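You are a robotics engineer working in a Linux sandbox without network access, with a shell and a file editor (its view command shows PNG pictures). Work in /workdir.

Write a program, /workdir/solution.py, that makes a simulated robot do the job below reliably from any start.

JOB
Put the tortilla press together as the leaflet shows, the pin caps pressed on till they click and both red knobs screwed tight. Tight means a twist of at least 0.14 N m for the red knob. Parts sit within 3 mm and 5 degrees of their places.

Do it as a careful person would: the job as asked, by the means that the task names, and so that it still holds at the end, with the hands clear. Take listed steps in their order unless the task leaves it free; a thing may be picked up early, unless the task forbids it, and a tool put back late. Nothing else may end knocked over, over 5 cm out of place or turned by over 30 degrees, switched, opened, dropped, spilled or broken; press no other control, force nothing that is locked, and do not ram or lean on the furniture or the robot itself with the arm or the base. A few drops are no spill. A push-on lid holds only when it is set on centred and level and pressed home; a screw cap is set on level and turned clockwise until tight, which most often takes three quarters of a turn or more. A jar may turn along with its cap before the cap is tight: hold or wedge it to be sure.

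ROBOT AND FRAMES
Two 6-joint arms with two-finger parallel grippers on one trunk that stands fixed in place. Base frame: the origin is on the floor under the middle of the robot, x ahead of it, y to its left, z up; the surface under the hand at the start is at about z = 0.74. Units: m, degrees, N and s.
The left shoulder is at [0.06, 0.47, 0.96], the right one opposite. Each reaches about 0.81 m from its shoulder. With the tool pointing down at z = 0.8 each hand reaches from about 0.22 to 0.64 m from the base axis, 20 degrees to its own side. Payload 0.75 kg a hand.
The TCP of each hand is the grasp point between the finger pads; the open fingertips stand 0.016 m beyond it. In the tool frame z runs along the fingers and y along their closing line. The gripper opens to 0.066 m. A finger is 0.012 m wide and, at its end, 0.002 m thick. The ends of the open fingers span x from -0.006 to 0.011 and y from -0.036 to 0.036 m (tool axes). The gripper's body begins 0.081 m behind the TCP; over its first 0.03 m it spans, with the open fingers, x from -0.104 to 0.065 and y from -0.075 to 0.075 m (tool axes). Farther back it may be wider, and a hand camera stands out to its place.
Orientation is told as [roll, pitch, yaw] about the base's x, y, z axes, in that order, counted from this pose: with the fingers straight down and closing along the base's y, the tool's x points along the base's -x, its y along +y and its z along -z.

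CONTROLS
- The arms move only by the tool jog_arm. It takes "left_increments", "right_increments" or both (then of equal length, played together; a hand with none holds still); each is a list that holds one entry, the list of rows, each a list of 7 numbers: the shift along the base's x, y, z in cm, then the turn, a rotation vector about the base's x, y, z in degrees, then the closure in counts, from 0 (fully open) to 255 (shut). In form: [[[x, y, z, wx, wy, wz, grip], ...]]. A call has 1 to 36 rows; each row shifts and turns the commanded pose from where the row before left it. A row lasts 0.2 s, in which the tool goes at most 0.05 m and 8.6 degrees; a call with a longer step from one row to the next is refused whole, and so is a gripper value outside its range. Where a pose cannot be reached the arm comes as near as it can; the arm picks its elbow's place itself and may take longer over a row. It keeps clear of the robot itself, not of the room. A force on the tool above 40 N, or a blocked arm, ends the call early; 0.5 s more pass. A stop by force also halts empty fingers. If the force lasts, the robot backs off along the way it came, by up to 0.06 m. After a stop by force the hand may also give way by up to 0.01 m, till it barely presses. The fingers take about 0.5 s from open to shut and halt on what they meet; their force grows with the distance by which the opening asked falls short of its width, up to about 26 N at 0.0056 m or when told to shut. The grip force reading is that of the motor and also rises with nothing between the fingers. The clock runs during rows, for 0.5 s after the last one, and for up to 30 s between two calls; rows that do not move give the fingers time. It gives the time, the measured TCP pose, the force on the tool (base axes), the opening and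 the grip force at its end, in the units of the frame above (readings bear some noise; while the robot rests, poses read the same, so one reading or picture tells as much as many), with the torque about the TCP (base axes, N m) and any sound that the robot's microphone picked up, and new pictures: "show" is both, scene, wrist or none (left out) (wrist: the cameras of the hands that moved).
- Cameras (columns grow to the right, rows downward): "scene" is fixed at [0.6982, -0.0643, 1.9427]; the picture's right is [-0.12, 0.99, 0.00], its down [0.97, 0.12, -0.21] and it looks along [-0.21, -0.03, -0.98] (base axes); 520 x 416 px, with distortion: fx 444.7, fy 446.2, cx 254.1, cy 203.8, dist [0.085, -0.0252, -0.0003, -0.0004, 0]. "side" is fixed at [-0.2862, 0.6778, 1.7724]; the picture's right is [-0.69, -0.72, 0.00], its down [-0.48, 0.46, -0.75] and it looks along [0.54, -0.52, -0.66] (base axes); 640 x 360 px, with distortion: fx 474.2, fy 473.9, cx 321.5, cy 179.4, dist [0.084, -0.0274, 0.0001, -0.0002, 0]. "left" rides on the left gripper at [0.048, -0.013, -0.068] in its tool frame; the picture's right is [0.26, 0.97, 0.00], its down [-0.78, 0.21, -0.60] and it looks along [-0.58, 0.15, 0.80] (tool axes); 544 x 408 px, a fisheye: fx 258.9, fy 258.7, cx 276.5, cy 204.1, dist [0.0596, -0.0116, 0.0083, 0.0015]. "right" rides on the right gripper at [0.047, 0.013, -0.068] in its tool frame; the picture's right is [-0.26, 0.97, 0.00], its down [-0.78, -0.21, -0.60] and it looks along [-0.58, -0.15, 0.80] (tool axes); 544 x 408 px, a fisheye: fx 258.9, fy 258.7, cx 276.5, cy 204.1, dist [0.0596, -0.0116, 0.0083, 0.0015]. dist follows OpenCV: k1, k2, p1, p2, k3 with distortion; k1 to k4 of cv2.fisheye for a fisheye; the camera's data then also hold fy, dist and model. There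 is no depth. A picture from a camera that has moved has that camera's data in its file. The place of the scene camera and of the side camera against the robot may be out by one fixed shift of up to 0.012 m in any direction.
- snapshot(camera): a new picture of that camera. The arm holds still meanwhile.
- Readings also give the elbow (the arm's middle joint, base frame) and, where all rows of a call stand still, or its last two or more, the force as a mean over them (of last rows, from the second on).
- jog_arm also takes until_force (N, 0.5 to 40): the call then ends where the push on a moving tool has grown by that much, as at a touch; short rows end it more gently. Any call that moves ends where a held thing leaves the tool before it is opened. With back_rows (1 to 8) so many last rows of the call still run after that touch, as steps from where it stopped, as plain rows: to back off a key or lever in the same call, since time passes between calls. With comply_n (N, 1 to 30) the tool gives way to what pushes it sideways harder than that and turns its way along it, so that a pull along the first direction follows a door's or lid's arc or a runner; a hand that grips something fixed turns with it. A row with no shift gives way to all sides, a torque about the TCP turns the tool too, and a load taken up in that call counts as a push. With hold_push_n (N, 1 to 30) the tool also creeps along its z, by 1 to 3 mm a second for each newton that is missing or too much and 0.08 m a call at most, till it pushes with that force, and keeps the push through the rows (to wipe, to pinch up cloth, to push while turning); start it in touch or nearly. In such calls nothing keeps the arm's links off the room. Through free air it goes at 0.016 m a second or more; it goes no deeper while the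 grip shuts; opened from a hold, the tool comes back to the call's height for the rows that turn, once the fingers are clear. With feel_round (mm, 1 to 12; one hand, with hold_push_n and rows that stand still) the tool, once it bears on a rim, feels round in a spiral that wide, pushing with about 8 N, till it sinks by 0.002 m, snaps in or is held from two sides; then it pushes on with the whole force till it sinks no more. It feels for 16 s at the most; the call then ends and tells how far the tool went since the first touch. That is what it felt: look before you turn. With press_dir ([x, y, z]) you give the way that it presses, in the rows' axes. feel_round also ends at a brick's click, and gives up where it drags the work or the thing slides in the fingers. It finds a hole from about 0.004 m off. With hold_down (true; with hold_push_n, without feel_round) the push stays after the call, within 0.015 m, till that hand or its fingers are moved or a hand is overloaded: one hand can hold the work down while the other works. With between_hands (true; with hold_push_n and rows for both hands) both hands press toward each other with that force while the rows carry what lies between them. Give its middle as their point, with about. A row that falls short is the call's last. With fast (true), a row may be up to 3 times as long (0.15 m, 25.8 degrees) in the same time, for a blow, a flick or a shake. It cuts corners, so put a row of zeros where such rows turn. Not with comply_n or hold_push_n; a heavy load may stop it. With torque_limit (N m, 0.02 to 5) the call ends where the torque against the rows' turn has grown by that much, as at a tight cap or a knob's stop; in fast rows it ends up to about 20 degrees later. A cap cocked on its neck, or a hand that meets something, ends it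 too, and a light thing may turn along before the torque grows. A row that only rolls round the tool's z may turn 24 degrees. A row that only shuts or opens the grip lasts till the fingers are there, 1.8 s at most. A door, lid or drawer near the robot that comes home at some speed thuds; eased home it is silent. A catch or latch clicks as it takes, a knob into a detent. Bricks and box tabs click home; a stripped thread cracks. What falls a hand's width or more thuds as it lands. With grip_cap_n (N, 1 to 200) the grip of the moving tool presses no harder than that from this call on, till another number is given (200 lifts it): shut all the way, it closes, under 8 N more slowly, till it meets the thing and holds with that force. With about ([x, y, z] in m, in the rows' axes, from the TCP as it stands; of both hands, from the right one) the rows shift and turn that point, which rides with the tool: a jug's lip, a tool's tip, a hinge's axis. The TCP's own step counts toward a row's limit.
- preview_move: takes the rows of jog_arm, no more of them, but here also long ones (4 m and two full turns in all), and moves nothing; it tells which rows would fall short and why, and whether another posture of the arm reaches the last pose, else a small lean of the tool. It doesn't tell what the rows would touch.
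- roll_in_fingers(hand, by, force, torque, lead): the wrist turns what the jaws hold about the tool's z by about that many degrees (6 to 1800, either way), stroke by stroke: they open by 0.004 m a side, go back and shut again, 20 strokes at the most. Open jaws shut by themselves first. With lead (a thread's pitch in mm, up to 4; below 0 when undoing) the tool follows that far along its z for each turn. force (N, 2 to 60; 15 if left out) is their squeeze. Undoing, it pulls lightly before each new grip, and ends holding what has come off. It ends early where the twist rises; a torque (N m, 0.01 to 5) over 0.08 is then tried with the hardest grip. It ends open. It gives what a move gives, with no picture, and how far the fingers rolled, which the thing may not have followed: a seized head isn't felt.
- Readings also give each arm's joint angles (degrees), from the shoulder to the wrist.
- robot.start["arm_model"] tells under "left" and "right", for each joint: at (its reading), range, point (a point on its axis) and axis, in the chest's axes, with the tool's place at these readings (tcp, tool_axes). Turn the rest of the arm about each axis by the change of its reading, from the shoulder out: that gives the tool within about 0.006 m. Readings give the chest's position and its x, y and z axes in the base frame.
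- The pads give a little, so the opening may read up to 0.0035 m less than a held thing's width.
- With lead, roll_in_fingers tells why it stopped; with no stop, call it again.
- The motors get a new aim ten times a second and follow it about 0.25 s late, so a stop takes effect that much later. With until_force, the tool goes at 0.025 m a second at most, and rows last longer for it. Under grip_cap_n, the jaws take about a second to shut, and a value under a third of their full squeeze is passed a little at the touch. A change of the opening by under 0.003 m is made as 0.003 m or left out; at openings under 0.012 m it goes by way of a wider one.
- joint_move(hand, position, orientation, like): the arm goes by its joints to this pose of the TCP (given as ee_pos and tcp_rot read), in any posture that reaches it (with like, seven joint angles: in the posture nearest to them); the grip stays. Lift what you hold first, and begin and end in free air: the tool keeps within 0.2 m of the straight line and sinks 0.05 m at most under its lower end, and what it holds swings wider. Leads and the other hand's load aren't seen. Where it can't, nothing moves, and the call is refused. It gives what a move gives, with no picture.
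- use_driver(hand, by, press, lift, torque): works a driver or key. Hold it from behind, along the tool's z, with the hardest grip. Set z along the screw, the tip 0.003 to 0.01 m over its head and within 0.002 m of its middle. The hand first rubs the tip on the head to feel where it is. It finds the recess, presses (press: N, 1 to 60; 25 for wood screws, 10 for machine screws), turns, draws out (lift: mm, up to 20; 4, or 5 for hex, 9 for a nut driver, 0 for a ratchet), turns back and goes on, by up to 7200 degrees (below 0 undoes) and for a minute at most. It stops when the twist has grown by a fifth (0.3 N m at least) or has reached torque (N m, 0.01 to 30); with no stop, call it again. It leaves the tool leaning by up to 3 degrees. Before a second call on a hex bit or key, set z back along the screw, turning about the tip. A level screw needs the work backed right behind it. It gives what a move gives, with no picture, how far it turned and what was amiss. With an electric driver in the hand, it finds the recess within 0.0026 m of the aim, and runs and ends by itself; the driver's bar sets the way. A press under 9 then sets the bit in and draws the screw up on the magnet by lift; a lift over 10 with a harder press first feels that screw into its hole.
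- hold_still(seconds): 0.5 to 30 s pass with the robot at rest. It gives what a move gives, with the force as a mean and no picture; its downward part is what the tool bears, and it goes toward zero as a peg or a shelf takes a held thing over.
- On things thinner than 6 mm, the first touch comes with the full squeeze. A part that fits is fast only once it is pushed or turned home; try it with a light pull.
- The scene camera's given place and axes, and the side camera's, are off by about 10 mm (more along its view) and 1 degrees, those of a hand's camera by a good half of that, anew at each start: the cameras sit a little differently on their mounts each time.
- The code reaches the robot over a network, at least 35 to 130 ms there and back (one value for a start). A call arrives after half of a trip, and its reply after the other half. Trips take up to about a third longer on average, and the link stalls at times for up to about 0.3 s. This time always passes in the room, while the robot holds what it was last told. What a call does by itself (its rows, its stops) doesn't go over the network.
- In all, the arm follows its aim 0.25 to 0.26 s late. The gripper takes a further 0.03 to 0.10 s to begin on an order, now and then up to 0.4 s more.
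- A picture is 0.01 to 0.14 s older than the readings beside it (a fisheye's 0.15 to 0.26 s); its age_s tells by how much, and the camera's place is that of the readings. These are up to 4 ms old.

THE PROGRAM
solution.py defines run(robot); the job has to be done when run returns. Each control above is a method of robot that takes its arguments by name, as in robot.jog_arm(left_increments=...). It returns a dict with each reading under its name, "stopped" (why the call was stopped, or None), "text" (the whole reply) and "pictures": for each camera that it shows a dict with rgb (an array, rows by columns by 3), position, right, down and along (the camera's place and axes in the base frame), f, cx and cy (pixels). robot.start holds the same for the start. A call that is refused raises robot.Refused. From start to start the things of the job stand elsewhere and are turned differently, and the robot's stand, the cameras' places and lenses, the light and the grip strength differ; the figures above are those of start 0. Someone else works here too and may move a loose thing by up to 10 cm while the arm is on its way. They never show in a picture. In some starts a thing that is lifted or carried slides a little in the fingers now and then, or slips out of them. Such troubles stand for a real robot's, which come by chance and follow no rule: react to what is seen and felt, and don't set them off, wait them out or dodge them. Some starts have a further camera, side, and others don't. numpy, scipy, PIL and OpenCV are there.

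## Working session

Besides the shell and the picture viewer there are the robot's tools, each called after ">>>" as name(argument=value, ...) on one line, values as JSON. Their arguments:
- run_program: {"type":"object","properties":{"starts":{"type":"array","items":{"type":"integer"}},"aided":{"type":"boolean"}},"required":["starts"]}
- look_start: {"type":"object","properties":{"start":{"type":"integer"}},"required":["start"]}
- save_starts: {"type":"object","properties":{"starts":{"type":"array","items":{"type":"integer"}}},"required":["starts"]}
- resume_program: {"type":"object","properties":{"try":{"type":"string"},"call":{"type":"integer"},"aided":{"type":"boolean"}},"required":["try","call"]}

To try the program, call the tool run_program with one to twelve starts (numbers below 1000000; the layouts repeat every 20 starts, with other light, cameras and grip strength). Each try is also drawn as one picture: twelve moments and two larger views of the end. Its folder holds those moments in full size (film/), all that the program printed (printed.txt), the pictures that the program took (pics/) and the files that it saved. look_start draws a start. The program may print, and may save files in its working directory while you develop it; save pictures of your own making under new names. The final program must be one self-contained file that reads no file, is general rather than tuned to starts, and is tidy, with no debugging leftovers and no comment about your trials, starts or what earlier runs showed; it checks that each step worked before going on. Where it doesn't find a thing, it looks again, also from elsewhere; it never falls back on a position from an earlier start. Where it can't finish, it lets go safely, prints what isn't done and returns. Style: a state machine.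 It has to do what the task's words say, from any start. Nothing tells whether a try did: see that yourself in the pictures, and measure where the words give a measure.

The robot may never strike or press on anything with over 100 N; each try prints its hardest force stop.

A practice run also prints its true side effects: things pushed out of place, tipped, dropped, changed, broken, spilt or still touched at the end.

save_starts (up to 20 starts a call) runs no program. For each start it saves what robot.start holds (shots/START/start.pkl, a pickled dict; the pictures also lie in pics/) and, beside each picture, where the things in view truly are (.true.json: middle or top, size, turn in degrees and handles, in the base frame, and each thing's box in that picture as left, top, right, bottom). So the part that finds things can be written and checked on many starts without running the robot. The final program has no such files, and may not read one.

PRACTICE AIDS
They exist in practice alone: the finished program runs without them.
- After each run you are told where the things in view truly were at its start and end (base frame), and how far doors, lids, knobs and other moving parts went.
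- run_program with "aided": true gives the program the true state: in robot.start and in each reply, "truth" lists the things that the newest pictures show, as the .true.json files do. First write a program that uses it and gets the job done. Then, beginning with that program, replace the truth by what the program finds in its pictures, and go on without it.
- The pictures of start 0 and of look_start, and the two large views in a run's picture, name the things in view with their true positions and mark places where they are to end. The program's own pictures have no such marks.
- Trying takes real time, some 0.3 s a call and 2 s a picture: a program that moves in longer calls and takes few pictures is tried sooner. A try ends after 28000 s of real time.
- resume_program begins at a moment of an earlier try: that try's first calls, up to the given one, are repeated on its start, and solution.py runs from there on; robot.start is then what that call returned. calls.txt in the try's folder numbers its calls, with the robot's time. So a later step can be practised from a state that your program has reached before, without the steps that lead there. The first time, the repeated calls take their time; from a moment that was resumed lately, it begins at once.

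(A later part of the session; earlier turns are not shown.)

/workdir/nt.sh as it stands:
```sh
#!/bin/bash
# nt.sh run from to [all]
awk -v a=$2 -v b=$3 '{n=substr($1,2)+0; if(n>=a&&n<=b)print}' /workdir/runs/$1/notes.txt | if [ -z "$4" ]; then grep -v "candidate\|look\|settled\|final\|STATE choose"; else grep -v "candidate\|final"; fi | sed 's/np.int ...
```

>>> run_program(starts=[60,61,62,63,65,67,71,74,76,78])

```text
start 60: the program ran to its end; ended at 1093 s after 658 calls; force stops 1, the hardest at 40 N; side effects: none; picture: runs/032_start60/film.png
truly, at the start (base frame, m): press base middle [0.546, -0.049, 0.756], turned -67.0 degrees; short upright middle [0.366, 0.066, 0.781], turned -24.0 degrees; tall upright middle [0.503, 0.187, 0.795], turned 39.0 degrees; short upright middle [0.493, -0.304, 0.781], turned 132.0 degrees; tall upright middle [0.428, 0.173, 0.795], turned 144.0 degrees; pressing plate middle [0.685, -0.444, 0.763], turned -151.0 degrees; press lever middle [0.683, 0.312, 0.759], turned -115.0 degrees; hinge pin middle [0.516, 0.331, 0.761], turned -67.0 degrees; hinge pin middle [0.538, 0.28, 0.761], turned -67.0 degrees; red knob middle [0.467, -0.5, 0.758], turned 153.0 degrees; red knob middle [0.303, 0.233, 0.758], turned 66.0 degrees; pin cap middle [0.455, -0.38, 0.751], turned -124.0 degrees; pin cap middle [0.413, -0.471, 0.751], turned -64.0 degrees; pin rest middle [0.529, 0.307, 0.751], turned -67.0 degrees
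truly, at the end (base frame, m): press base middle [0.383, -0.012, 0.756], turned 2.0 degrees; short upright middle [0.272, -0.042, 0.781], turned 2.0 degrees; tall upright middle [0.496, -0.035, 0.795], turned 2.0 degrees; short upright middle [0.271, 0.01, 0.781], turned -178.0 degrees; tall upright middle [0.493, 0.018, 0.795], turned 2.0 degrees; pressing plate middle [0.36, -0.013, 0.795], turned -178.0 degrees; press lever middle [0.368, -0.015, 0.837], turned -178.0 degrees; hinge pin middle [0.494, -0.008, 0.832], turned -177.0 degrees; hinge pin middle [0.271, -0.015, 0.804], turned -178.0 degrees; red knob middle [0.467, -0.5, 0.758], turned 153.0 degrees; red knob middle [0.303, 0.233, 0.758], turned 66.0 degrees; pin cap middle [0.272, -0.062, 0.804], turned -178.0 degrees; pin cap middle [0.496, -0.055, 0.832], turned -177.0 degrees; pin rest middle [0.53, 0.307, 0.751], turned -67.0 degrees; leaflet middle [0.821, -0.082, 0.873], turned -88.0 degrees
Setback: right hand out of reach, approached as far as the arm can.
Setback: left hand out of reach, approached as far as the arm can.
Setback: left hand out of reach, approached as far as the arm can.
Setback: left hand out of reach, approached as far as the arm can.
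Setback: left hand out of reach, approached as far as the arm can.
Setback: left hand out of reach, approached as far as the arm can.
Setback: left hand out of reach, approached as far as the arm can.
Setback: left hand out of reach, approached as far as the arm can.
Setback: left hand out of reach, approached as far as the arm can.
Setback: left hand out of reach, approached as far as the arm can.
Setback: left hand out of reach, approached as far as the arm can.
Setback: left hand out of reach, approached as far as the arm can.
Setback: left hand out of reach, approached as far as the arm can.
Setback: left hand out of reach, approached as far as the arm can.
Setback: left hand out of reach, approached as far as the arm can.
Setback: left hand out of reach, approached as far as the arm can.
Setback: left hand out of reach, approached as far as the arm can.
Setback: left hand out of reach, approached as far as the arm can.
Setback: left hand out of reach, approached as far as the arm can.
Setback: left hand out of reach, approached as far as the arm can.
Setback: left hand out of reach, approached as far as the arm can.
Setback: stopped in row 6 (right hand): the force on the tool passed its limit at 40 N (the readings are from after the stop); the commanded pose is now the measured one.
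Not done: lever's cap, plate's knob, lever's knob.

start 61: the program ran to its end; ended at 1760 s after 1047 calls; force stops 0; side effects: none; picture: runs/032_start61/film.png
truly, at the start (base frame, m): press base middle [0.409, -0.05, 0.756], turned 161.0 degrees; short upright middle [0.337, -0.466, 0.781], turned -8.0 degrees; tall upright middle [0.74, 0.231, 0.795], turned -20.0 degrees; short upright middle [0.612, -0.059, 0.781], turned -88.0 degrees; tall upright middle [0.685, 0.313, 0.795], turned -166.0 degrees; pressing plate middle [0.648, -0.443, 0.763], turned -98.0 degrees; press lever middle [0.619, 0.235, 0.759], turned -90.0 degrees; hinge pin middle [0.432, 0.328, 0.761], turned -68.0 degrees; hinge pin middle [0.453, 0.276, 0.761], turned -68.0 degrees; red knob middle [0.437, -0.257, 0.758], turned 159.0 degrees; red knob middle [0.559, 0.139, 0.758], turned -27.0 degrees; pin cap middle [0.3, -0.387, 0.751], turned -100.0 degrees; pin cap middle [0.473, -0.473, 0.751], turned -88.0 degrees; pin rest middle [0.444, 0.303, 0.751], turned -68.0 degrees; leaflet middle [0.782, -0.028, 0.873], turned -91.0 degrees
truly, at the end (base frame, m): press base middle [0.365, 0.003, 0.756], turned -177.0 degrees; short upright middle [0.254, 0.024, 0.781], turned -178.0 degrees; tall upright middle [0.476, -0.019, 0.795], turned -178.0 degrees; short upright middle [0.256, -0.028, 0.781], turned -177.0 degrees; tall upright middle [0.473, 0.033, 0.795], turned -177.0 degrees; pressing plate middle [0.347, 0.003, 0.795], turned -178.0 degrees; press lever middle [0.348, 0.0, 0.837], turned -178.0 degrees; hinge pin middle [0.474, 0.007, 0.832], turned -177.0 degrees; hinge pin middle [0.256, -0.001, 0.804], turned -178.0 degrees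; red knob middle [0.229, -0.004, 0.864], turned 120.0 degrees; red knob middle [0.419, 0.064, 0.808], turned 47.0 degrees; pin cap middle [0.258, -0.048, 0.804], turned -178.0 degrees; pin cap middle [0.476, -0.04, 0.832], turned -177.0 degrees; pin rest middle [0.444, 0.303, 0.751], turned -68.0 degrees
Setback: the plate isn't where it was.
Setback: stopped in row 1 (left hand): the held thing left the tool; the commanded pose is now the measured one.
The press is put together.

start 62: the program ran to its end; ended at 1808 s after 1112 calls; force stops 0; side effects: none; picture: runs/032_start62/film.png
truly, at the start (base frame, m): press base middle [0.502, -0.117, 0.756], turned -95.0 degrees; short upright middle [0.633, -0.29, 0.781], turned -81.0 degrees; tall upright middle [0.284, 0.177, 0.795], turned 66.0 degrees; short upright middle [0.39, -0.371, 0.781], turned 65.0 degrees; tall upright middle [0.559, 0.062, 0.795], turned -110.0 degrees; pressing plate middle [0.642, -0.476, 0.763], turned -53.0 degrees; press lever middle [0.539, 0.175, 0.759], turned -8.0 degrees; hinge pin middle [0.388, 0.328, 0.761], turned -90.0 degrees; hinge pin middle [0.388, 0.272, 0.761], turned -90.0 degrees; red knob middle [0.346, -0.209, 0.758], turned -20.0 degrees; red knob middle [0.332, -0.132, 0.758], turned 174.0 degrees; pin cap middle [0.284, -0.359, 0.751], turned -105.0 degrees; pin cap middle [0.467, -0.344, 0.751], turned -73.0 degrees; pin rest middle [0.39, 0.3, 0.751], turned -90.0 degrees
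truly, at the end (base frame, m): press base middle [0.37, 0.011, 0.756], turned -177.0 degrees; short upright middle [0.259, 0.031, 0.781], turned 3.0 degrees; tall upright middle [0.481, -0.009, 0.795], turned -177.0 degrees; short upright middle [0.262, -0.021, 0.781], turned -177.0 degrees; tall upright middle [0.478, 0.043, 0.795], turned 3.0 degrees; pressing plate middle [0.35, 0.011, 0.795], turned -177.0 degrees; press lever middle [0.353, 0.01, 0.837], turned -177.0 degrees; hinge pin middle [0.479, 0.018, 0.832], turned -177.0 degrees; hinge pin middle [0.26, 0.006, 0.804], turned -177.0 degrees; red knob middle [0.234, 0.004, 0.864], turned -170.0 degrees; red knob middle [0.422, 0.073, 0.808], turned -117.0 degrees; pin cap middle [0.263, -0.041, 0.804], turned -177.0 degrees; pin cap middle [0.481, -0.029, 0.832], turned -177.0 degrees; pin rest middle [0.389, 0.299, 0.751], turned -93.0 degrees
Setback: the knob isn't where it was.
Setback: can't make out the base.
Setback: the plate doesn't get down to the table.
The press is put together.

start 63: the program ran to its end; ended at 1806 s after 1085 calls; force stops 0; side effects: none; picture: runs/032_start63/film.png
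truly, at the start (base frame, m): press base middle [0.49, -0.1, 0.756], turned -90.0 degrees; short upright middle [0.488, -0.541, 0.781], turned -46.0 degrees; tall upright middle [0.43, 0.127, 0.795], turned 103.0 degrees; short upright middle [0.312, -0.196, 0.781], turned -100.0 degrees; tall upright middle [0.32, -0.035, 0.795], turned -180.0 degrees; pressing plate middle [0.535, -0.358, 0.763], turned 89.0 degrees; press lever middle [0.625, 0.138, 0.759], turned -91.0 degrees; hinge pin middle [0.492, 0.284, 0.761], turned -104.0 degrees; hinge pin middle [0.479, 0.229, 0.761], turned -104.0 degrees; red knob middle [0.342, -0.454, 0.758], turned 56.0 degrees; red knob middle [0.375, 0.125, 0.758], turned 40.0 degrees; pin cap middle [0.407, -0.439, 0.751], turned -124.0 degrees; pin cap middle [0.288, -0.42, 0.751], turned -90.0 degrees; pin rest middle [0.488, 0.256, 0.751], turned -104.0 degrees
truly, at the end (base frame, m): press base middle [0.376, 0.011, 0.756], turned 180.0 degrees; short upright middle [0.266, 0.038, 0.781], turned 0.0 degrees; tall upright middle [0.486, -0.015, 0.795], turned 180.0 degrees; short upright middle [0.267, -0.015, 0.781], turned 180.0 degrees; tall upright middle [0.486, 0.037, 0.795], turned 0.0 degrees; pressing plate middle [0.356, 0.012, 0.795], turned 180.0 degrees; press lever middle [0.358, 0.013, 0.837], turned 180.0 degrees; hinge pin middle [0.484, 0.012, 0.832], turned 180.0 degrees; hinge pin middle [0.266, 0.013, 0.804], turned -180.0 degrees; red knob middle [0.239, 0.013, 0.864], turned 96.0 degrees; red knob middle [0.431, 0.07, 0.808], turned 84.0 degrees; pin cap middle [0.267, -0.034, 0.803], turned 180.0 degrees; pin cap middle [0.484, -0.035, 0.832], turned 180.0 degrees; pin rest middle [0.487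, 0.256, 0.751], turned -104.0 degrees
Setback: the lever isn't where it was.
The press is put together.

start 65: the program ran to its end; ended at 1777 s after 1049 calls; force stops 0; side effects: none; picture: runs/032_start65/film.png
truly, at the start (base frame, m): press base middle [0.432, -0.082, 0.756], turned 161.0 degrees; short upright middle [0.281, -0.358, 0.781], turned -51.0 degrees; tall upright middle [0.761, 0.278, 0.795], turned 13.0 degrees; short upright middle [0.372, -0.301, 0.781], turned -34.0 degrees; tall upright middle [0.62, -0.103, 0.795], turned -159.0 degrees; pressing plate middle [0.55, -0.356, 0.763], turned -98.0 degrees; press lever middle [0.625, 0.245, 0.759], turned -99.0 degrees; hinge pin middle [0.459, 0.313, 0.761], turned -109.0 degrees; hinge pin middle [0.441, 0.26, 0.761], turned -109.0 degrees; red knob middle [0.49, -0.524, 0.758], turned -41.0 degrees; red knob middle [0.639, -0.01, 0.758], turned 63.0 degrees; pin cap middle [0.288, -0.299, 0.751], turned -108.0 degrees; pin cap middle [0.3, -0.411, 0.751], turned -73.0 degrees; pin rest middle [0.453, 0.286, 0.751], turned -109.0 degrees
truly, at the end (base frame, m): press base middle [0.378, 0.012, 0.756], turned 176.0 degrees; short upright middle [0.27, 0.046, 0.781], turned -4.0 degrees; tall upright middle [0.489, 0.031, 0.795], turned 176.0 degrees; short upright middle [0.266, -0.007, 0.781], turned -3.0 degrees; tall upright middle [0.485, -0.02, 0.795], turned 176.0 degrees; pressing plate middle [0.358, 0.014, 0.795], turned 176.0 degrees; press lever middle [0.36, 0.013, 0.837], turned 176.0 degrees; hinge pin middle [0.486, 0.007, 0.832], turned 176.0 degrees; hinge pin middle [0.268, 0.021, 0.804], turned 176.0 degrees; red knob middle [0.437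, 0.067, 0.808], turned 25.0 degrees; red knob middle [0.241, 0.021, 0.864], turned 179.0 degrees; pin cap middle [0.483, -0.04, 0.832], turned 176.0 degrees; pin cap middle [0.265, -0.026, 0.803], turned 176.0 degrees; pin rest middle [0.453, 0.287, 0.751], turned -109.0 degrees
The press is put together.

start 67: the program ran to its end; ended at 1987 s after 1167 calls; force stops 0; side effects: none; picture: runs/032_start67/film.png
truly, at the start (base frame, m): press base middle [0.529, -0.112, 0.756], turned -98.0 degrees; short upright middle [0.464, -0.417, 0.781], turned -49.0 degrees; tall upright middle [0.344, 0.034, 0.795], turned 174.0 degrees; short upright middle [0.362, -0.193, 0.781], turned 44.0 degrees; tall upright middle [0.487, 0.191, 0.795], turned 140.0 degrees; pressing plate middle [0.611, -0.421, 0.763], turned 97.0 degrees; press lever middle [0.69, 0.288, 0.759], turned -171.0 degrees; hinge pin middle [0.445, 0.336, 0.761], turned -75.0 degrees; hinge pin middle [0.46, 0.282, 0.761], turned -75.0 degrees; red knob middle [0.348, -0.276, 0.758], turned -93.0 degrees; red knob middle [0.444, 0.12, 0.758], turned 4.0 degrees; pin cap middle [0.294, -0.353, 0.751], turned -62.0 degrees; pin cap middle [0.302, -0.471, 0.751], turned -60.0 degrees; pin rest middle [0.455, 0.309, 0.751], turned -75.0 degrees
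truly, at the end (base frame, m): press base middle [0.371, -0.018, 0.756], turned -178.0 degrees; short upright middle [0.262, -0.047, 0.781], turned 2.0 degrees; tall upright middle [0.481, -0.04, 0.795], turned 2.0 degrees; short upright middle [0.26, 0.005, 0.781], turned -179.0 degrees; tall upright middle [0.479, 0.012, 0.795], turned 2.0 degrees; pressing plate middle [0.352, -0.018, 0.795], turned -179.0 degrees; press lever middle [0.353, -0.018, 0.837], turned -179.0 degrees; hinge pin middle [0.479, -0.014, 0.832], turned -178.0 degrees; hinge pin middle [0.261, -0.019, 0.804], turned -179.0 degrees; red knob middle [0.234, -0.021, 0.864], turned 142.0 degrees; red knob middle [0.425, 0.041, 0.808], turned -123.0 degrees; pin cap middle [0.48, -0.061, 0.832], turned -178.0 degrees; pin cap middle [0.262, -0.067, 0.804], turned -179.0 degrees; pin rest middle [0.455, 0.31, 0.751], turned -75.0 degrees
Setback: the plate isn't where it was.
Setback: left hand out of reach, approached as far as the arm can.
Setback: no hand can get the pin.
The press is put together.

start 71: the program ran to its end; ended at 644 s after 377 calls; force stops 0; side effects: none; picture: runs/032_start71/film.png
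truly, at the start (base frame, m): press base middle [0.475, -0.109, 0.756], turned 2.0 degrees; short upright middle [0.373, -0.506, 0.781], turned -86.0 degrees; tall upright middle [0.483, 0.083, 0.795], turned 31.0 degrees; short upright middle [0.437, -0.373, 0.781], turned -1.0 degrees; tall upright middle [0.64, 0.019, 0.795], turned 32.0 degrees; pressing plate middle [0.607, -0.43, 0.763], turned -82.0 degrees; press lever middle [0.612, 0.305, 0.759], turned 78.0 degrees; hinge pin middle [0.368, 0.202, 0.761], turned -81.0 degrees; hinge pin middle [0.377, 0.146, 0.761], turned -81.0 degrees; red knob middle [0.517, -0.258, 0.758], turned -22.0 degrees; red knob middle [0.461, 0.241, 0.758], turned -95.0 degrees; pin cap middle [0.309, -0.285, 0.751], turned -126.0 degrees; pin cap middle [0.335, -0.423, 0.751], turned -65.0 degrees; pin rest middle [0.375, 0.174, 0.751], turned -81.0 degrees
truly, at the end (base frame, m): press base middle [0.386, -0.02, 0.756], turned -1.0 degrees; short upright middle [0.276, -0.043, 0.781], turned -1.0 degrees; tall upright middle [0.497, 0.003, 0.795], turned -1.0 degrees; short upright middle [0.277, 0.008, 0.781], turned 179.0 degrees; tall upright middle [0.496, -0.049, 0.795], turned -1.0 degrees; pressing plate middle [0.367, -0.021, 0.795], turned 178.0 degrees; press lever middle [0.612, 0.305, 0.759], turned 78.0 degrees; hinge pin middle [0.368, 0.202, 0.761], turned -81.0 degrees; hinge pin middle [0.377, 0.146, 0.761], turned -81.0 degrees; red knob middle [0.517, -0.258, 0.758], turned -22.0 degrees; red knob middle [0.461, 0.241, 0.758], turned -95.0 degrees; pin cap middle [0.309, -0.285, 0.751], turned -126.0 degrees; pin cap middle [0.335, -0.423, 0.751], turned -65.0 degrees; pin rest middle [0.375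, 0.174, 0.751], turned -81.0 degrees
Setback: no hand can get the pin.
Setback: no hand can get the pin.
Setback: no hand can get the pin.
Setback: no hand can get the pin.
Setback: no hand can get the pin.
Setback: no hand can get the pin.
Setback: no hand can get the pin.
Setback: no hand can get the pin.
Setback: no hand can get the pin.
Not done: plate's pin, plate's cap, lever, lever's pin, lever's cap, plate's knob, lever's knob.

start 74: the program ran to its end; ended at 1724 s after 1031 calls; force stops 0; side effects: none; picture: runs/032_start74/film.png
truly, at the start (base frame, m): press base middle [0.488, -0.028, 0.756], turned -2.0 degrees; short upright middle [0.26, -0.411, 0.781], turned 73.0 degrees; tall upright middle [0.274, 0.225, 0.795], turned 87.0 degrees; short upright middle [0.468, -0.297, 0.781], turned -49.0 degrees; tall upright middle [0.54, 0.175, 0.795], turned 96.0 degrees; pressing plate middle [0.639, -0.462, 0.763], turned -111.0 degrees; press lever middle [0.706, 0.324, 0.759], turned -130.0 degrees; hinge pin middle [0.463, 0.282, 0.761], turned -96.0 degrees; hinge pin middle [0.457, 0.227, 0.761], turned -96.0 degrees; red knob middle [0.413, -0.198, 0.758], turned -56.0 degrees; red knob middle [0.222, 0.091, 0.758], turned -85.0 degrees; pin cap middle [0.411, -0.378, 0.751], turned -75.0 degrees; pin cap middle [0.45, -0.484, 0.751], turned -124.0 degrees; pin rest middle [0.462, 0.254, 0.751], turned -96.0 degrees; leaflet middle [0.763, -0.065, 0.873], turned -90.0 degrees
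truly, at the end (base frame, m): press base middle [0.372, -0.011, 0.756], turned 2.0 degrees; short upright middle [0.263, -0.041, 0.781], turned -178.0 degrees; tall upright middle [0.482, -0.035, 0.795], turned -179.0 degrees; short upright middle [0.261, 0.012, 0.781], turned 1.0 degrees; tall upright middle [0.481, 0.018, 0.795], turned 2.0 degrees; pressing plate middle [0.352, -0.012, 0.795], turned -179.0 degrees; press lever middle [0.355, -0.012, 0.837], turned -179.0 degrees; hinge pin middle [0.262, -0.013, 0.804], turned -179.0 degrees; hinge pin middle [0.481, -0.008, 0.832], turned -179.0 degrees; red knob middle [0.235, -0.014, 0.864], turned 92.0 degrees; red knob middle [0.427, 0.047, 0.808], turned 24.0 degrees; pin cap middle [0.263, -0.06, 0.804], turned -178.0 degrees; pin cap middle [0.481, -0.055, 0.832], turned -179.0 degrees; pin rest middle [0.462, 0.254, 0.751], turned -96.0 degrees
Setback: the knob isn't where it was.
The press is put together.

start 76: the program ran to its end; ended at 1578 s after 945 calls; force stops 0; side effects: none; picture: runs/032_start76/film.png
truly, at the start (base frame, m): press base middle [0.524, -0.065, 0.756], turned -95.0 degrees; short upright middle [0.522, -0.246, 0.781], turned 10.0 degrees; tall upright middle [0.383, -0.048, 0.795], turned -31.0 degrees; short upright middle [0.328, -0.25, 0.781], turned 25.0 degrees; tall upright middle [0.39, 0.053, 0.795], turned -69.0 degrees; pressing plate middle [0.612, -0.45, 0.763], turned -170.0 degrees; press lever middle [0.589, 0.17, 0.759], turned 180.0 degrees; hinge pin middle [0.346, 0.279, 0.761], turned -79.0 degrees; hinge pin middle [0.357, 0.224, 0.761], turned -79.0 degrees; red knob middle [0.316, -0.405, 0.758], turned 133.0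 degrees; red knob middle [0.58, 0.285, 0.758], turned 133.0 degrees; pin cap middle [0.378, -0.313, 0.751], turned -66.0 degrees; pin cap middle [0.37, -0.439, 0.751], turned -67.0 degrees; pin rest middle [0.354, 0.252, 0.751], turned -79.0 degrees; leaflet middle [0.774, -0.076, 0.873], turned -91.0 degrees
truly, at the end (base frame, m): press base middle [0.391, 0.017, 0.756], turned -179.0 degrees; short upright middle [0.282, -0.011, 0.781], turned -179.0 degrees; tall upright middle [0.501, -0.007, 0.795], turned 1.0 degrees; short upright middle [0.281, 0.042, 0.781], turned 1.0 degrees; tall upright middle [0.5, 0.045, 0.795], turned -179.0 degrees; pressing plate middle [0.371, 0.018, 0.795], turned -179.0 degrees; press lever middle [0.375, 0.017, 0.837], turned -179.0 degrees; hinge pin middle [0.501, 0.021, 0.832], turned -179.0 degrees; hinge pin middle [0.281, 0.017, 0.804], turned -179.0 degrees; red knob middle [0.255, 0.015, 0.864], turned 127.0 degrees; red knob middle [0.445, 0.077, 0.808], turned 81.0 degrees; pin cap middle [0.282, -0.03, 0.804], turned -179.0 degrees; pin cap middle [0.501, -0.026, 0.832], turned -179.0 degrees; pin rest middle [0.353, 0.252, 0.751], turned -79.0 degrees
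The press is put together.

start 78: the program ran to its end; ended at 1501 s after 907 calls; force stops 0; side effects: press knob1 is still touched; picture: runs/032_start78/film.png
truly, at the start (base frame, m): press base middle [0.513, -0.045, 0.756], turned 4.0 degrees; short upright middle [0.379, -0.235, 0.781], turned 99.0 degrees; tall upright middle [0.467, 0.326, 0.795], turned 25.0 degrees; short upright middle [0.318, -0.418, 0.781], turned 84.0 degrees; tall upright middle [0.333, 0.105, 0.795], turned 3.0 degrees; pressing plate middle [0.57, -0.428, 0.763], turned -70.0 degrees; press lever middle [0.691, 0.219, 0.759], turned -160.0 degrees; hinge pin middle [0.447, 0.234, 0.761], turned -91.0 degrees; hinge pin middle [0.447, 0.178, 0.761], turned -91.0 degrees; red knob middle [0.313, -0.119, 0.758], turned 174.0 degrees; red knob middle [0.226, 0.266, 0.758], turned 62.0 degrees; pin cap middle [0.37, -0.299, 0.751], turned -76.0 degrees; pin cap middle [0.356, -0.352, 0.751], turned -109.0 degrees; pin rest middle [0.449, 0.206, 0.751], turned -91.0 degrees
truly, at the end (base frame, m): press base middle [0.393, -0.025, 0.756], turned -3.0 degrees; short upright middle [0.282, -0.045, 0.781], turned 177.0 degrees; tall upright middle [0.507, -0.005, 0.795], turned -3.0 degrees; short upright middle [0.285, 0.007, 0.781], turned 177.0 degrees; tall upright middle [0.504, -0.057, 0.795], turned -2.0 degrees; pressing plate middle [0.374, -0.023, 0.795], turned 177.0 degrees; press lever middle [0.38, -0.027, 0.839], turned 178.0 degrees; hinge pin middle [0.506, -0.029, 0.831], turned 177.0 degrees; hinge pin middle [0.284, -0.017, 0.804], turned 177.0 degrees; red knob middle [0.452, 0.03, 0.808], turned -70.0 degrees; red knob middle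 [0.182, 0.272, 0.759], turned 69.0 degrees; pin cap middle [0.503, -0.076, 0.831], turned 177.0 degrees; pin cap middle [0.281, -0.064, 0.804], turned 177.0 degrees; pin rest middle [0.449, 0.206, 0.751], turned -90.0 degrees
Setback: left hand out of reach, approached as far as the arm can.
Setback: the knob wasn't gripped squarely.
Setback: no hand can get the knob.
Setback: no hand can get the knob.
Setback: no hand can get the knob.
Setback: no hand can get the knob.
Setback: no hand can get the knob.
Setback: the knob isn't where it was.
Setback: no hand can get the knob.
Not done: lever's knob.
```

```bash
cd /workdir && W=210 ./nt.sh 032_start60 590 660 | head -70
```

```text
[593 1021] gripped pin 20.6 force 29.5
[595 1022] feed 0.5 at [0.1 0.5 -0.2] rot [0.4 0. 0.3] lead [-0.4 0.5 0.5] [378.119 -19.002]
[596 1023] align cap 0 19.8 [-0.698 -5.461 -18.783 -0.24 0.027 0.167] []
[598 1026] align cap 1 2.2 [1.068 1.031 1.254 -0.311 -0.222 0.099] []
[599 1026] align cap 0 8.3 [1.47 11.667 -6.594 -0.373 -0.351 0.151] []
[601 1029] align cap 1 0.6 [0.041 -0.701 -0.096 0.151 0.405 -0.191] []
[603 1031] press 1.5 at [0.1 8.6 0.3] rot [0.1 0.1 -0.1] lead [0. 8.6 0.3] at [-0.7 1.2 0.2] rot [0.6 0.1 0.2] lead [-1.1 1.2 1.2] [378.346 -19.059] 0.0
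[604 1033] press 3.0 at [0. 6. 0.6] rot [0.3 0.2 0.3] lead [0.1 6. 0.5] at [-1. 1.4 0.3] rot [0.7 0.4 -0. ] lead [-1. 1.4 1.4] [378.346 -19.059] 0.0
[605 1034] press 4.5 at [1.1 3.1 0.5] rot [0.3 0.1 0.2] lead [1.2 3.1 0.4] at [-1.2 2.4 0.4] rot [0.8 0.6 0. ] lead [-1.2 2.4 1.7] [378.346 -19.059] 0.0
[606 1036] press 6.0 at [-0.8 1.5 0.3] rot [0.4 -0.1 0.3] lead [-0.8 1.5 0.2] at [-1.8 1.3 0.2] rot [0.7 0.3 0.6] lead [-2.7 1.2 1.3] [378.346 -19.059] 0.0
[608 1038] press 7.5 at [-1.4 0.7 -0.8] rot [0.4 0.5 0.3] lead [-1.3 0.7 -0.9] at [-1.2 0. 0.5] rot [0.6 0.5 0.6] lead [-2.2 0. 1.5] [378.879 -19.711] 0.0
[609 1039] press 9.0 at [-1. 0.6 0.7] rot [0.5 0.3 0.4] lead [-0.9 0.6 0.6] at [-0.9 0. 0.1] rot [0.4 0.2 0.7] lead [-1.9 0. 0.8] [378.879 -19.711] 0.0
[610 1041] press 11.0 at [-0.6 0.3 0.7] rot [0.4 0.2 0.4] lead [-0.5 0.3 0.6] at [-0.9 -0. 0.1] rot [0.2 0.4 0.5] lead [-1.7 -0. 0.5] [378.879 -19.711] 0.0
[612 1043] press 0.0 at [-1.1 -0.7 0.9] rot [0.3 0.4 0.5] lead [-1. -0.7 0.8] at [-0.6 -0.1 0.3] rot [0.2 0.6 0.2] lead [-1. -0.1 0.6] [378.879 -19.711] 0.0
[613 1045] press 0.0 at [-3.4 -1.3 3.2] rot [0.2 0.9 0.3] lead [-3.4 -1.3 3.2] at [-3.1 0.6 3.7] rot [0.4 0.7 0.5] lead [-4. 0.6 4.4] [378.879 -19.711] 0.0
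[614 1046] TEXT ['heard: snap']
[614 1046] TROUBLE <run_path>.Trouble: right hand out of reach, approached as far as the arm can ['run', 'fit', 'fit_cap', 'press_on', 'press', 'push', 'play']
[614 1046] == STATE recover
[616 1048] TROUBLE <run_path>.Trouble: left hand out of reach, approached as far as the arm can ['run', 'recover', 'free_hand', 'leave', 'release', 'let_go', 'line', 'follow', 'play']
[616 1048] == STATE recover
[618 1050] TROUBLE <run_path>.Trouble: left hand out of reach, approached as far as the arm can ['run', 'recover', 'let_go', 'line', 'follow', 'play']
[618 1050] == STATE recover
[620 1052] TROUBLE <run_path>.Trouble: left hand out of reach, approached as far as the arm can ['run', 'recover', 'let_go', 'line', 'follow', 'play']
[620 1052] == STATE recover
[622 1055] TROUBLE <run_path>.Trouble: left hand out of reach, approached as far as the arm can ['run', 'recover', 'let_go', 'line', 'follow', 'play']
[622 1055] == STATE recover
[624 1057] TROUBLE <run_path>.Trouble: left hand out of reach, approached as far as the arm can ['run', 'recover', 'let_go', 'line', 'follow', 'play']
[624 1057] == STATE recover
[626 1059] TROUBLE <run_path>.Trouble: left hand out of reach, approached as far as the arm can ['run', 'recover', 'let_go', 'line', 'follow', 'play']
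[626 1059] == STATE recover
[628 1061] TROUBLE <run_path>.Trouble: left hand out of reach, approached as far as the arm can ['run', 'recover', 'let_go', 'line', 'follow', 'play']
[628 1061] == STATE recover
[630 1063] TROUBLE <run_path>.Trouble: left hand out of reach, approached as far as the arm can ['run', 'recover', 'let_go', 'line', 'follow', 'play']
[630 1063] == STATE recover
[632 1065] TROUBLE <run_path>.Trouble: left hand out of reach, approached as far as the arm can ['run', 'recover', 'let_go', 'line', 'follow', 'play']
[632 1065] == STATE recover
[634 1067] TROUBLE <run_path>.Trouble: left hand out of reach, approached as far as the arm can ['run', 'recover', 'let_go', 'line', 'follow', 'play']
[634 1067] == STATE recover
[636 1069] TROUBLE <run_path>.Trouble: left hand out of reach, approached as far as the arm can ['run', 'recover', 'let_go', 'line', 'follow', 'play']
[636 1069] == STATE recover
[638 1071] TROUBLE <run_path>.Trouble: left hand out of reach, approached as far as the arm can ['run', 'recover', 'let_go', 'line', 'follow', 'play']
[638 1071] == STATE recover
[640 1073] TROUBLE <run_path>.Trouble: left hand out of reach, approached as far as the arm can ['run', 'recover', 'let_go', 'line', 'follow', 'play']
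[640 1073] == STATE recover
[642 1075] TROUBLE <run_path>.Trouble: left hand out of reach, approached as far as the arm can ['run', 'recover', 'let_go', 'line', 'follow', 'play']
[642 1075] == STATE recover
[644 1077] TROUBLE <run_path>.Trouble: left hand out of reach, approached as far as the arm can ['run', 'recover', 'let_go', 'line', 'follow', 'play']
[644 1077] == STATE recover
[646 1079] TROUBLE <run_path>.Trouble: left hand out of reach, approached as far as the arm can ['run', 'recover', 'let_go', 'line', 'follow', 'play']
[646 1079] == STATE recover
[648 1081] TROUBLE <run_path>.Trouble: left hand out of reach, approached as far as the arm can ['run', 'recover', 'let_go', 'line', 'follow', 'play']
[648 1081] == STATE recover
[650 1083] TROUBLE <run_path>.Trouble: left hand out of reach, approached as far as the arm can ['run', 'recover', 'let_go', 'line', 'follow', 'play']
[650 1083] == STATE recover
[652 1085] TROUBLE <run_path>.Trouble: left hand out of reach, approached as far as the arm can ['run', 'recover', 'let_go', 'line', 'follow', 'play']
[652 1085] == STATE recover
[654 1087] TROUBLE <run_path>.Trouble: left hand out of reach, approached as far as the arm can ['run', 'recover', 'let_go', 'line', 'follow', 'play']
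[654 1087] == STATE give_up
[658 1093] STOPPED stopped in row 6 (right hand): the force on the tool passed its limit at 40 N (the readings are from after the stop); the commanded pose is now the measured one
[658 1093] TEXT ['stopped in row 6 (right hand): the force on the tool passed its limit at 40 N (the readings are from after the stop); the commanded pose is now the measured one']
[658 1093] TROUBLE <run_path>.Trouble: stopped in row 6 (right hand): the force on the tool passed its limit at 40 N (the readings are from after the stop); the commanded pose is now the measured one ['run', 'g
```

```bash
cd /workdir && cat src/f_motion.py
```

```text
# ---------------------------------------------------------------- moving the arms

FULL_OPENING = 0.066
CONTACT = np.array([0.002, 0.0, 0.010])
WALL_X, WALL_Y = 0.93, -0.625


class Trouble(Exception):
    """A step didn't work; the state machine takes stock and tries again."""


def finger_points():
    points = []
    for z in (16, 11, 5, -2, -10, -19, -29, -40, -50, -62, -75):
        back = 16 - z
        low, high = max(-3 - 0.36 * back, -27), min(7.5 + 0.25 * back, 21) + 7 * (-56 < z < -38)
        points += itertools.product(np.linspace(low, high, 3), (0.07 * max(-z, 0), min(2.3 + 0.4 * back, 27)), [z])
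    return np.array(points) / 1000


FINGER_POINTS = finger_points()
BODY_BALLS = np.array([(x, y, -89, 18) for x in (-9, 7) for y in range(-63, 64, 18)]
                      + [(-8, 0, z, 36) for z in range(-115, -210, -30)]
                      + [(x, y, -81, 18) for x in (32, 51) for y in (-12, 12)]
                      + [(x, y, z, 24) for x, z in ((-88, -113), (-82, -124), (-55, -122)) for y in (-12, 12)]) / 1000


def gripper_balls(opening):
    fingers = np.vstack([(FINGER_POINTS + Y * opening / 2) * (1, side, 1) for side in (1, -1)])
    return np.vstack([np.c_[fingers, np.zeros(len(fingers))], BODY_BALLS])


def carried(T, points):
    """Points in each of an array of frames."""
    return points @ T[..., :3, :3].swapaxes(-1, -2) + T[..., None, :3, 3]


class Obstacles:
    """Everything that one arm has to keep clear of."""

    def __init__(self, world, side, ignore=(), other_arm=True, extra=(), only=None):
        self.chain, other, self.walled = world.chains[side], SIDES[side == "left"], only is None
        hands = [world.hands[s] for s in ([side] if other_arm else SIDES)]
        parts = [only] if only else [p for p in world.parts if p.known and p.parent not in hands and p not in ignore]
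        self.solids = [(p.shape if p.parent else BERTHS.get(p.kind, p.shape), p.pose()) for p in parts]
        self.solids += list(extra) + world.arm_shapes(other) * other_arm + ROOM * self.walled

    def of_points(self, points, radii=0.0, table=True):
        """Least clearance, up to 5 cm, in each row of an array of points."""
        gap = np.full(points.shape[:2], 0.09)
        if self.walled:
            gap = np.minimum(np.minimum(WALL_X - points[..., 0], points[..., 1] - WALL_Y), gap)
        if table:
            gap = np.minimum(gap, points[..., 2] - TABLE)
        low, high = points.min((0, 1)), points.max((0, 1))
        for shape, T in self.solids:
            centre, reach = apply(T, shape.bound[:3]), shape.bound[3] + 0.07
            if norm(centre - np.clip(centre, low, high)) < reach:
                apart = points - centre
                near = np.einsum("nmk,nmk->nm", apart, apart) < reach ** 2
                gap[near] = np.minimum(gap[near], shape.distance((points[near] - T[:3, 3]) @ T[:3, :3]))
        return np.minimum((gap - radii).min(1), 0.05)

    def of_arm(self, q, opening, load=None, table=True):
        """Clearance of the arm in each of the postures, with the points of a load in the tool's frame."""
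        T, elbow, wrist = self.chain.links(q)
        balls = gripper_balls(opening)
        if load is not None:
            balls = np.vstack([balls, np.c_[load, np.zeros(len(load))]])
        forearm = wrist[:, None] + np.linspace(0.12, 1, 7)[:, None] * (elbow - wrist)[:, None]
        radii = np.r_[balls[:, 3], [0.036] * 6, 0.06]
        return self.of_points(np.hstack([carried(T, balls[:, :3]), forearm]), radii, table)


def eased(count):
    return (1 - np.cos(np.linspace(0, math.pi, count + 1)[1:])) / 2


class Arm:
    """Moves one arm in joint space, making up for the sag and the friction of its joints."""

    def __init__(self, rig, side):
        self.rig, self.world, self.side = rig, rig.world, side
        self.chain, self.node, self.flange = (d[side] for d in (rig.world.chains, rig.world.hands, rig.world.flanges))
        self.sign = 1 if side == "left" else -1
        self.opening, self.held, self.grasp, self.least_width = FULL_OPENING, None, None, 0.0
        self.home = frame((0.28, 0.4 * self.sign, 0.99), tool_axes(-10 * self.sign, 10))
        self.restart()

    def restart(self, aim=None):
        """The robot has set the commanded pose anew: to this posture, or to about where the arm is."""
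        self.aim, self.play, self.strain = self.flange.q if aim is None else aim, np.zeros(6), np.zeros(6)
        self.trim, self.cover = np.zeros((6, 2)), np.tile(np.diag(np.radians([0.2, 0.08]) ** 2), (6, 1, 1))
        self.unsettle(0.5 if aim is None else 0.1)
        self.take_stock()

    def unsettle(self, degrees):
        self.cover[:, 0, 0] += np.radians(degrees) ** 2

    def droop(self, q):
        sag, band = self.chain.droop(q)
        return sag + self.trim[:, 0], np.clip(band + self.trim[:, 1], 0.4 * band, 1.7 * band)

    def take_stock(self, free=True):
        """Go on from where the arm has got to. In free air, what a moved joint falls short by tells its sag and its
        friction."""
        self.meant = self.flange.q
        sag, band = self.droop(self.meant)
        miss = self.meant - self.aim - sag + band * self.play
        for j in np.flatnonzero((np.abs(self.play) > 0.99) & (np.abs(miss).max() < 0.06) & free):
            h, cover = np.array([1, -self.play[j]]), self.cover[j] + np.diag(np.radians([0.03, 0.015]) ** 2)
            gain = cover @ h / (h @ cover @ h + math.radians(0.08 if j < 3 else 0.12) ** 2)
            self.trim[j] += gain * miss[j]
            self.cover[j] = cover - np.outer(gain, h @ cover)
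        sag, band = self.droop(self.meant)
        self.play = np.clip((self.aim - self.meant + sag) / band, -0.98, 0.98)
        self.strain = (self.aim - self.meant + sag - band * self.play) * (not free)

    def pose(self):
        return self.node.pose()

    def posture(self):
        return self.world.posture(self.side)

    def intended(self):
        return self.chain.pose(self.meant + self.flange.local) @ self.node.local

    def solve(self, T):
        return self.chain.solve(T @ inv(self.node.local))

    def width(self):
        return self.world.state[self.side][1]

    def load(self):
        return apply(self.held.local, self.held.shape.points) if self.held else None

    def row(self, twist=np.zeros(6)):
        closure = round(255 * (1 - min(self.opening / FULL_OPENING, 1)))
        return [float(v) for v in np.r_[twist[:3] * 100, np.degrees(twist[3:])]] + [closure]

    def rows(self, path, force=np.zeros(3), point=CONTACT):
        """Rows that lead through these postures, and wind the joints up to push with a force at a point of the tool."""
        rows, before = [], self.strain
        for q, share in zip(np.array(path) - self.flange.local, eased(min(len(path), 4)).tolist() + [1] * len(path)):
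            strain = before * (1 - share)
            if np.any(force):
                strain += share * force @ self.chain.jacobian(q, apply(self.chain.pose(q), point))[:3] / self.chain.STIFFNESS
            self.play = np.clip(self.play + (q + strain - self.meant - self.strain) / 6e-4, -1, 1)
            sag, band = self.droop(q)
            aim = q + strain - sag + band * self.play
            aim[2] = max(aim[2], self.chain.bend + 0.1)
            twist = twist_to(self.chain.pose(self.aim), self.chain.pose(aim))
            count = math.ceil(max(norm(twist[:3]) / 0.048, norm(twist[3:]) / 0.145, 1))
            rows += [self.row(twist / count)] * count
            self.cover[:, 0, 0] += math.radians(0.15) ** 2 * np.abs(q - self.meant).max()
            self.aim, self.meant, self.strain = aim, q, strain
        return rows

    def follow(self, path, free=True):
        self.rig.play({self: self.rows(path)}, free)

    def push(self, T, force, point=CONTACT, step=0.004):
        """Move in touch with something, pushing with this force."""
        self.rig.play({self: self.rows(self.straight(T, step), force, point)}, free=False)

    def relax(self, force=np.zeros(3)):
        """Stop pressing, but for this force, so that the hand doesn't jump when it opens."""
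        if np.abs(self.strain).max() > 0.002:
            self.rig.play({self: self.rows([self.posture()] * 3, force)}, free=False)

    def roll(self, q, degrees, force=np.zeros(3), free=False):
        """Go to the posture q, but with the last joint at this angle."""
        start = self.meant + self.flange.local
        goal = np.r_[q[:5], math.radians(degrees)]
        path = np.linspace(start, goal, math.ceil(abs(goal[5] - start[5]) / 0.135 + 0.01) + 1)[1:]
        self.rig.play({self: self.rows(path, force)}, free)

    def straight(self, T, step=0.012, strict=True):
        """Postures along the straight way from where the arm is meant to be to the pose T."""
        start, posture = self.intended(), self.meant + self.flange.local
        twist = twist_to(start, T)
        count = math.ceil(max(1.5 * norm(twist[:3]) / step, norm(twist[3:]) / (6 * step), 1))
        path = self.solve(np.array([nudged(start, twist * u) for u in eased(count)]))
        smooth = np.cumprod(np.abs(np.diff(np.vstack([posture, path]), axis=0)).max(1) < 0.8).astype(bool)
        if strict and (self.chain.margin(path).min() < min(-6, self.chain.margin(posture) - 1) or not smooth.all()):
            raise Trouble(f"the {self.side} hand can't reach along its way")
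        return path[smooth] if smooth.any() else posture[None]

    def line(self, T, step=0.012, free=True, strict=True):
        self.follow(self.straight(T, step, strict), free)

    def error(self, T, point=np.zeros(3), slack=np.zeros(3)):
        """How far a point in the tool's frame is from where the pose T puts it; along `slack` it matters less."""
        miss = apply(T, point) - apply(self.pose(), point)
        return norm(miss - 0.65 * (miss @ slack) * slack) + 0.04 * norm(twist_to(self.pose(), T)[3:])

    def settle(self, T, tolerance=0.001, point=np.zeros(3), slack=np.zeros(3), tries=4):
        """Correct until a point in the tool's frame is where the pose T puts it."""
        for _ in range(tries):
            if self.error(T, point, slack) < tolerance:
                break
            if self.error(T, point) > 0.03:
                raise Trouble(f"the {self.side} hand is held up")
            self.line(T)
        note("settled", self.side, _, "%.1f" % (self.error(T, point, slack) * 1000))  #D

    def between(self, a, b):
        """Postures along the straight way in joint space, at a pace that suits the load."""
        T = self.chain.pose(np.linspace(a, b, 6))
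        moves = np.array([twist_to(A, B) for A, B in zip(T, T[1:])])
        pace = 0.8 if self.held else 1.0
        size = max(norm(moves[:, :3], axis=1).max() / 0.04, norm(moves[:, 3:], axis=1).max() / 0.13) * 5
        return a + eased(math.ceil(1.4 * max(size, np.abs(b - a).max() / 0.2) / pace) + 1)[:, None] * (b - a)

    def raised(self, q, height):
        """A posture like q with the wrist at least that high, and drawn in where it wouldn't reach."""
        T = self.chain.pose(q)
        T[2, 3] = max(T[2, 3], TABLE + height)
        wrist = T[:3, 3] - T[:3, 2] * self.chain.hand - self.chain.shoulder
        longest = math.sqrt(max(0.595 ** 2 - wrist[2] ** 2, 0.01))
        T[:2, 3] -= wrist[:2] * max(0, 1 - longest / norm(wrist[:2]))
        return np.clip(self.chain.solve(T), self.chain.LOW, self.chain.HIGH)

    def climb(self, q, count):
        """This posture and so many more, by which the hand rises straight, in a slightly slanting direction."""
        step = np.r_[self.world.rng.normal(size=2) * 0.004, 0.012]
        postures = [self.chain.solve(shifted(self.chain.pose(q), step * (k + 1))) for k in range(count)]
        return [q, *itertools.takewhile(lambda p: self.chain.margin(p) > 0 and np.abs(p - q).max() < 1, postures)]

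    def route(self, goal, opening):
        """A way in joint space that keeps clear of everything, or None."""
        start, obstacles, load = self.posture(), Obstacles(self.world, self.side), self.load()
        ends = obstacles.of_arm(np.array([start, goal]), opening, load)
        ways = [[]] + [[self.raised(start, h), self.raised(goal, h)] for h in (0.1, 0.14, 0.18, 0.22, 0.26, 0.31)]
        for k in range(50):
            height, noise = self.world.rng.uniform(0.12, 0.32), self.world.rng.normal(size=6) * 0.3
            first, last = (self.climb(q, k % 2 * 4) for q in (start, goal))
            middle = [self.raised(q, height) for q in (first[-1], (start + goal) / 2 + noise, last[-1])]
            ways.append(first + middle + last[::-1])
        for margin, vias in itertools.product((0.022, 0.008), ways):
            stops = [start, *vias, goal]
            legs = [self.between(a, b) for a, b in zip(stops, stops[1:]) if np.abs(a - b).max() > 1e-3]
            path = np.vstack([[start], *legs, [goal]])
            probe = np.vstack([path, (path[1:] + path[:-1]) / 2])
            tips = self.chain.pose(probe)[:, :3, 3]
            needed = np.min([gap - 0.001 + 0.15 * np.maximum(norm(tips - tip, axis=1) - 0.02, 0)
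                             for gap, tip in zip(ends, tips[[0, len(path) - 1]])], 0)
            if np.all(obstacles.of_arm(probe, opening, load) > np.minimum(needed, margin)):
                return path[1:]
        return None

    def try_travel(self, T, opening=None):
        """Go to the pose T by a clear way, and tell whether there is one. An empty hand takes the given opening."""
        opening = self.opening if opening is None or self.held else opening
        path = self.route(self.solve(T), max(self.width(), opening))
        if path is not None:
            self.opening = opening
            self.follow(path)
        return path is not None

    def travel(self, T, opening=None):
        if not any(self.try_travel(T, opening) for _ in range(2)):
            raise Trouble(f"no clear way for the {self.side} hand")

    def park(self):
        if self.error(self.home) > 0.03:
            self.travel(self.home, FULL_OPENING)

    def grip(self, opening, most=200):
        self.opening = opening
        self.rig.play({self: [self.row()] * 3}, free=False, grip_cap_n=most)

    def twist(self):
        """The torque on the tool about the vertical."""
        return self.rig.reply[self.side + "_wrist_torque"][2]


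class Rig:
    """The link to the robot: every call's readings and pictures go into the world."""

    def __init__(self, robot):
        self.robot, self.world, self.reply = robot, World(robot.start), robot.start
        self.arms = {s: Arm(self, s) for s in SIDES}
        self.heard, self.in_step, self.stuck = "", False, []

    def call(self, name, **arguments):
        try:
            self.reply = getattr(self.robot, name)(**arguments)
        except self.robot.Refused as refusal:
            raise Trouble(f"the robot refused {name}: {refusal}")
        self.world.set_state(self.world.read_state(self.reply))
        self.heard += str(self.reply.get("heard") or "")
        return self.reply

    def play(self, rows, free=True, **options):
        """Play rows for one arm or both."""
        count = max(len(r) for r in rows.values())
        rows = {arm: r + [arm.row()] * (count - len(r)) for arm, r in rows.items()}
        for first in range(0, count, 36):
            batch = {arm.side + "_increments": [r[first:first + 36]] for arm, r in rows.items()}
            reply = self.call("jog_arm", **batch, **options)
            stopped = reply["stopped"] or next((key for key in reply if "out of reach" in key), None)
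            if stopped:
                for arm in self.arms.values():
                    arm.restart()
                self.in_step, self.stuck = False, list(rows)
                raise Trouble(stopped)
        for arm in rows:
            arm.take_stock(free)

    def push(self, goals):
        """Move arms in touch with something: each to its pose, pushing with its force."""
        paths = {arm: list(arm.straight(T, 0.004)) for arm, (T, _) in goals.items()}
        count = max(4, *map(len, paths.values()))
        self.play({arm: arm.rows(path + path[-1:] * (count - len(path)), goals[arm][1]) for arm, path in paths.items()}, False)

    def unfold(self):
        """Bring both arms home by their joints, which also makes their commanded poses known."""
        for arm in self.arms.values():
            angles = Rotation.from_matrix(arm.home[:3, :3] @ TOOL_DOWN).as_euler("xyz", degrees=True)
            self.call("joint_move", hand=arm.side, position=arm.home[:3, 3].tolist(), orientation=angles.tolist())
            arm.restart(None if self.reply["stopped"] else arm.chain.solve(arm.home))
        self.in_step = True

    def shoot(self, *cameras):
        """New pictures, taken with the arms at rest."""
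        arms = [self.arms[c] for c in cameras if c in SIDES]
        found = {}
        if arms:
            self.play({arm: [arm.row()] for arm in arms}, free=False, show="wrist")
            found.update(self.reply["pictures"])
        for camera in cameras:
            if camera not in found:
                found.update(self.robot.snapshot(camera=camera)["pictures"])
        return [self.world.picture(camera, found[camera]) for camera in cameras]
```

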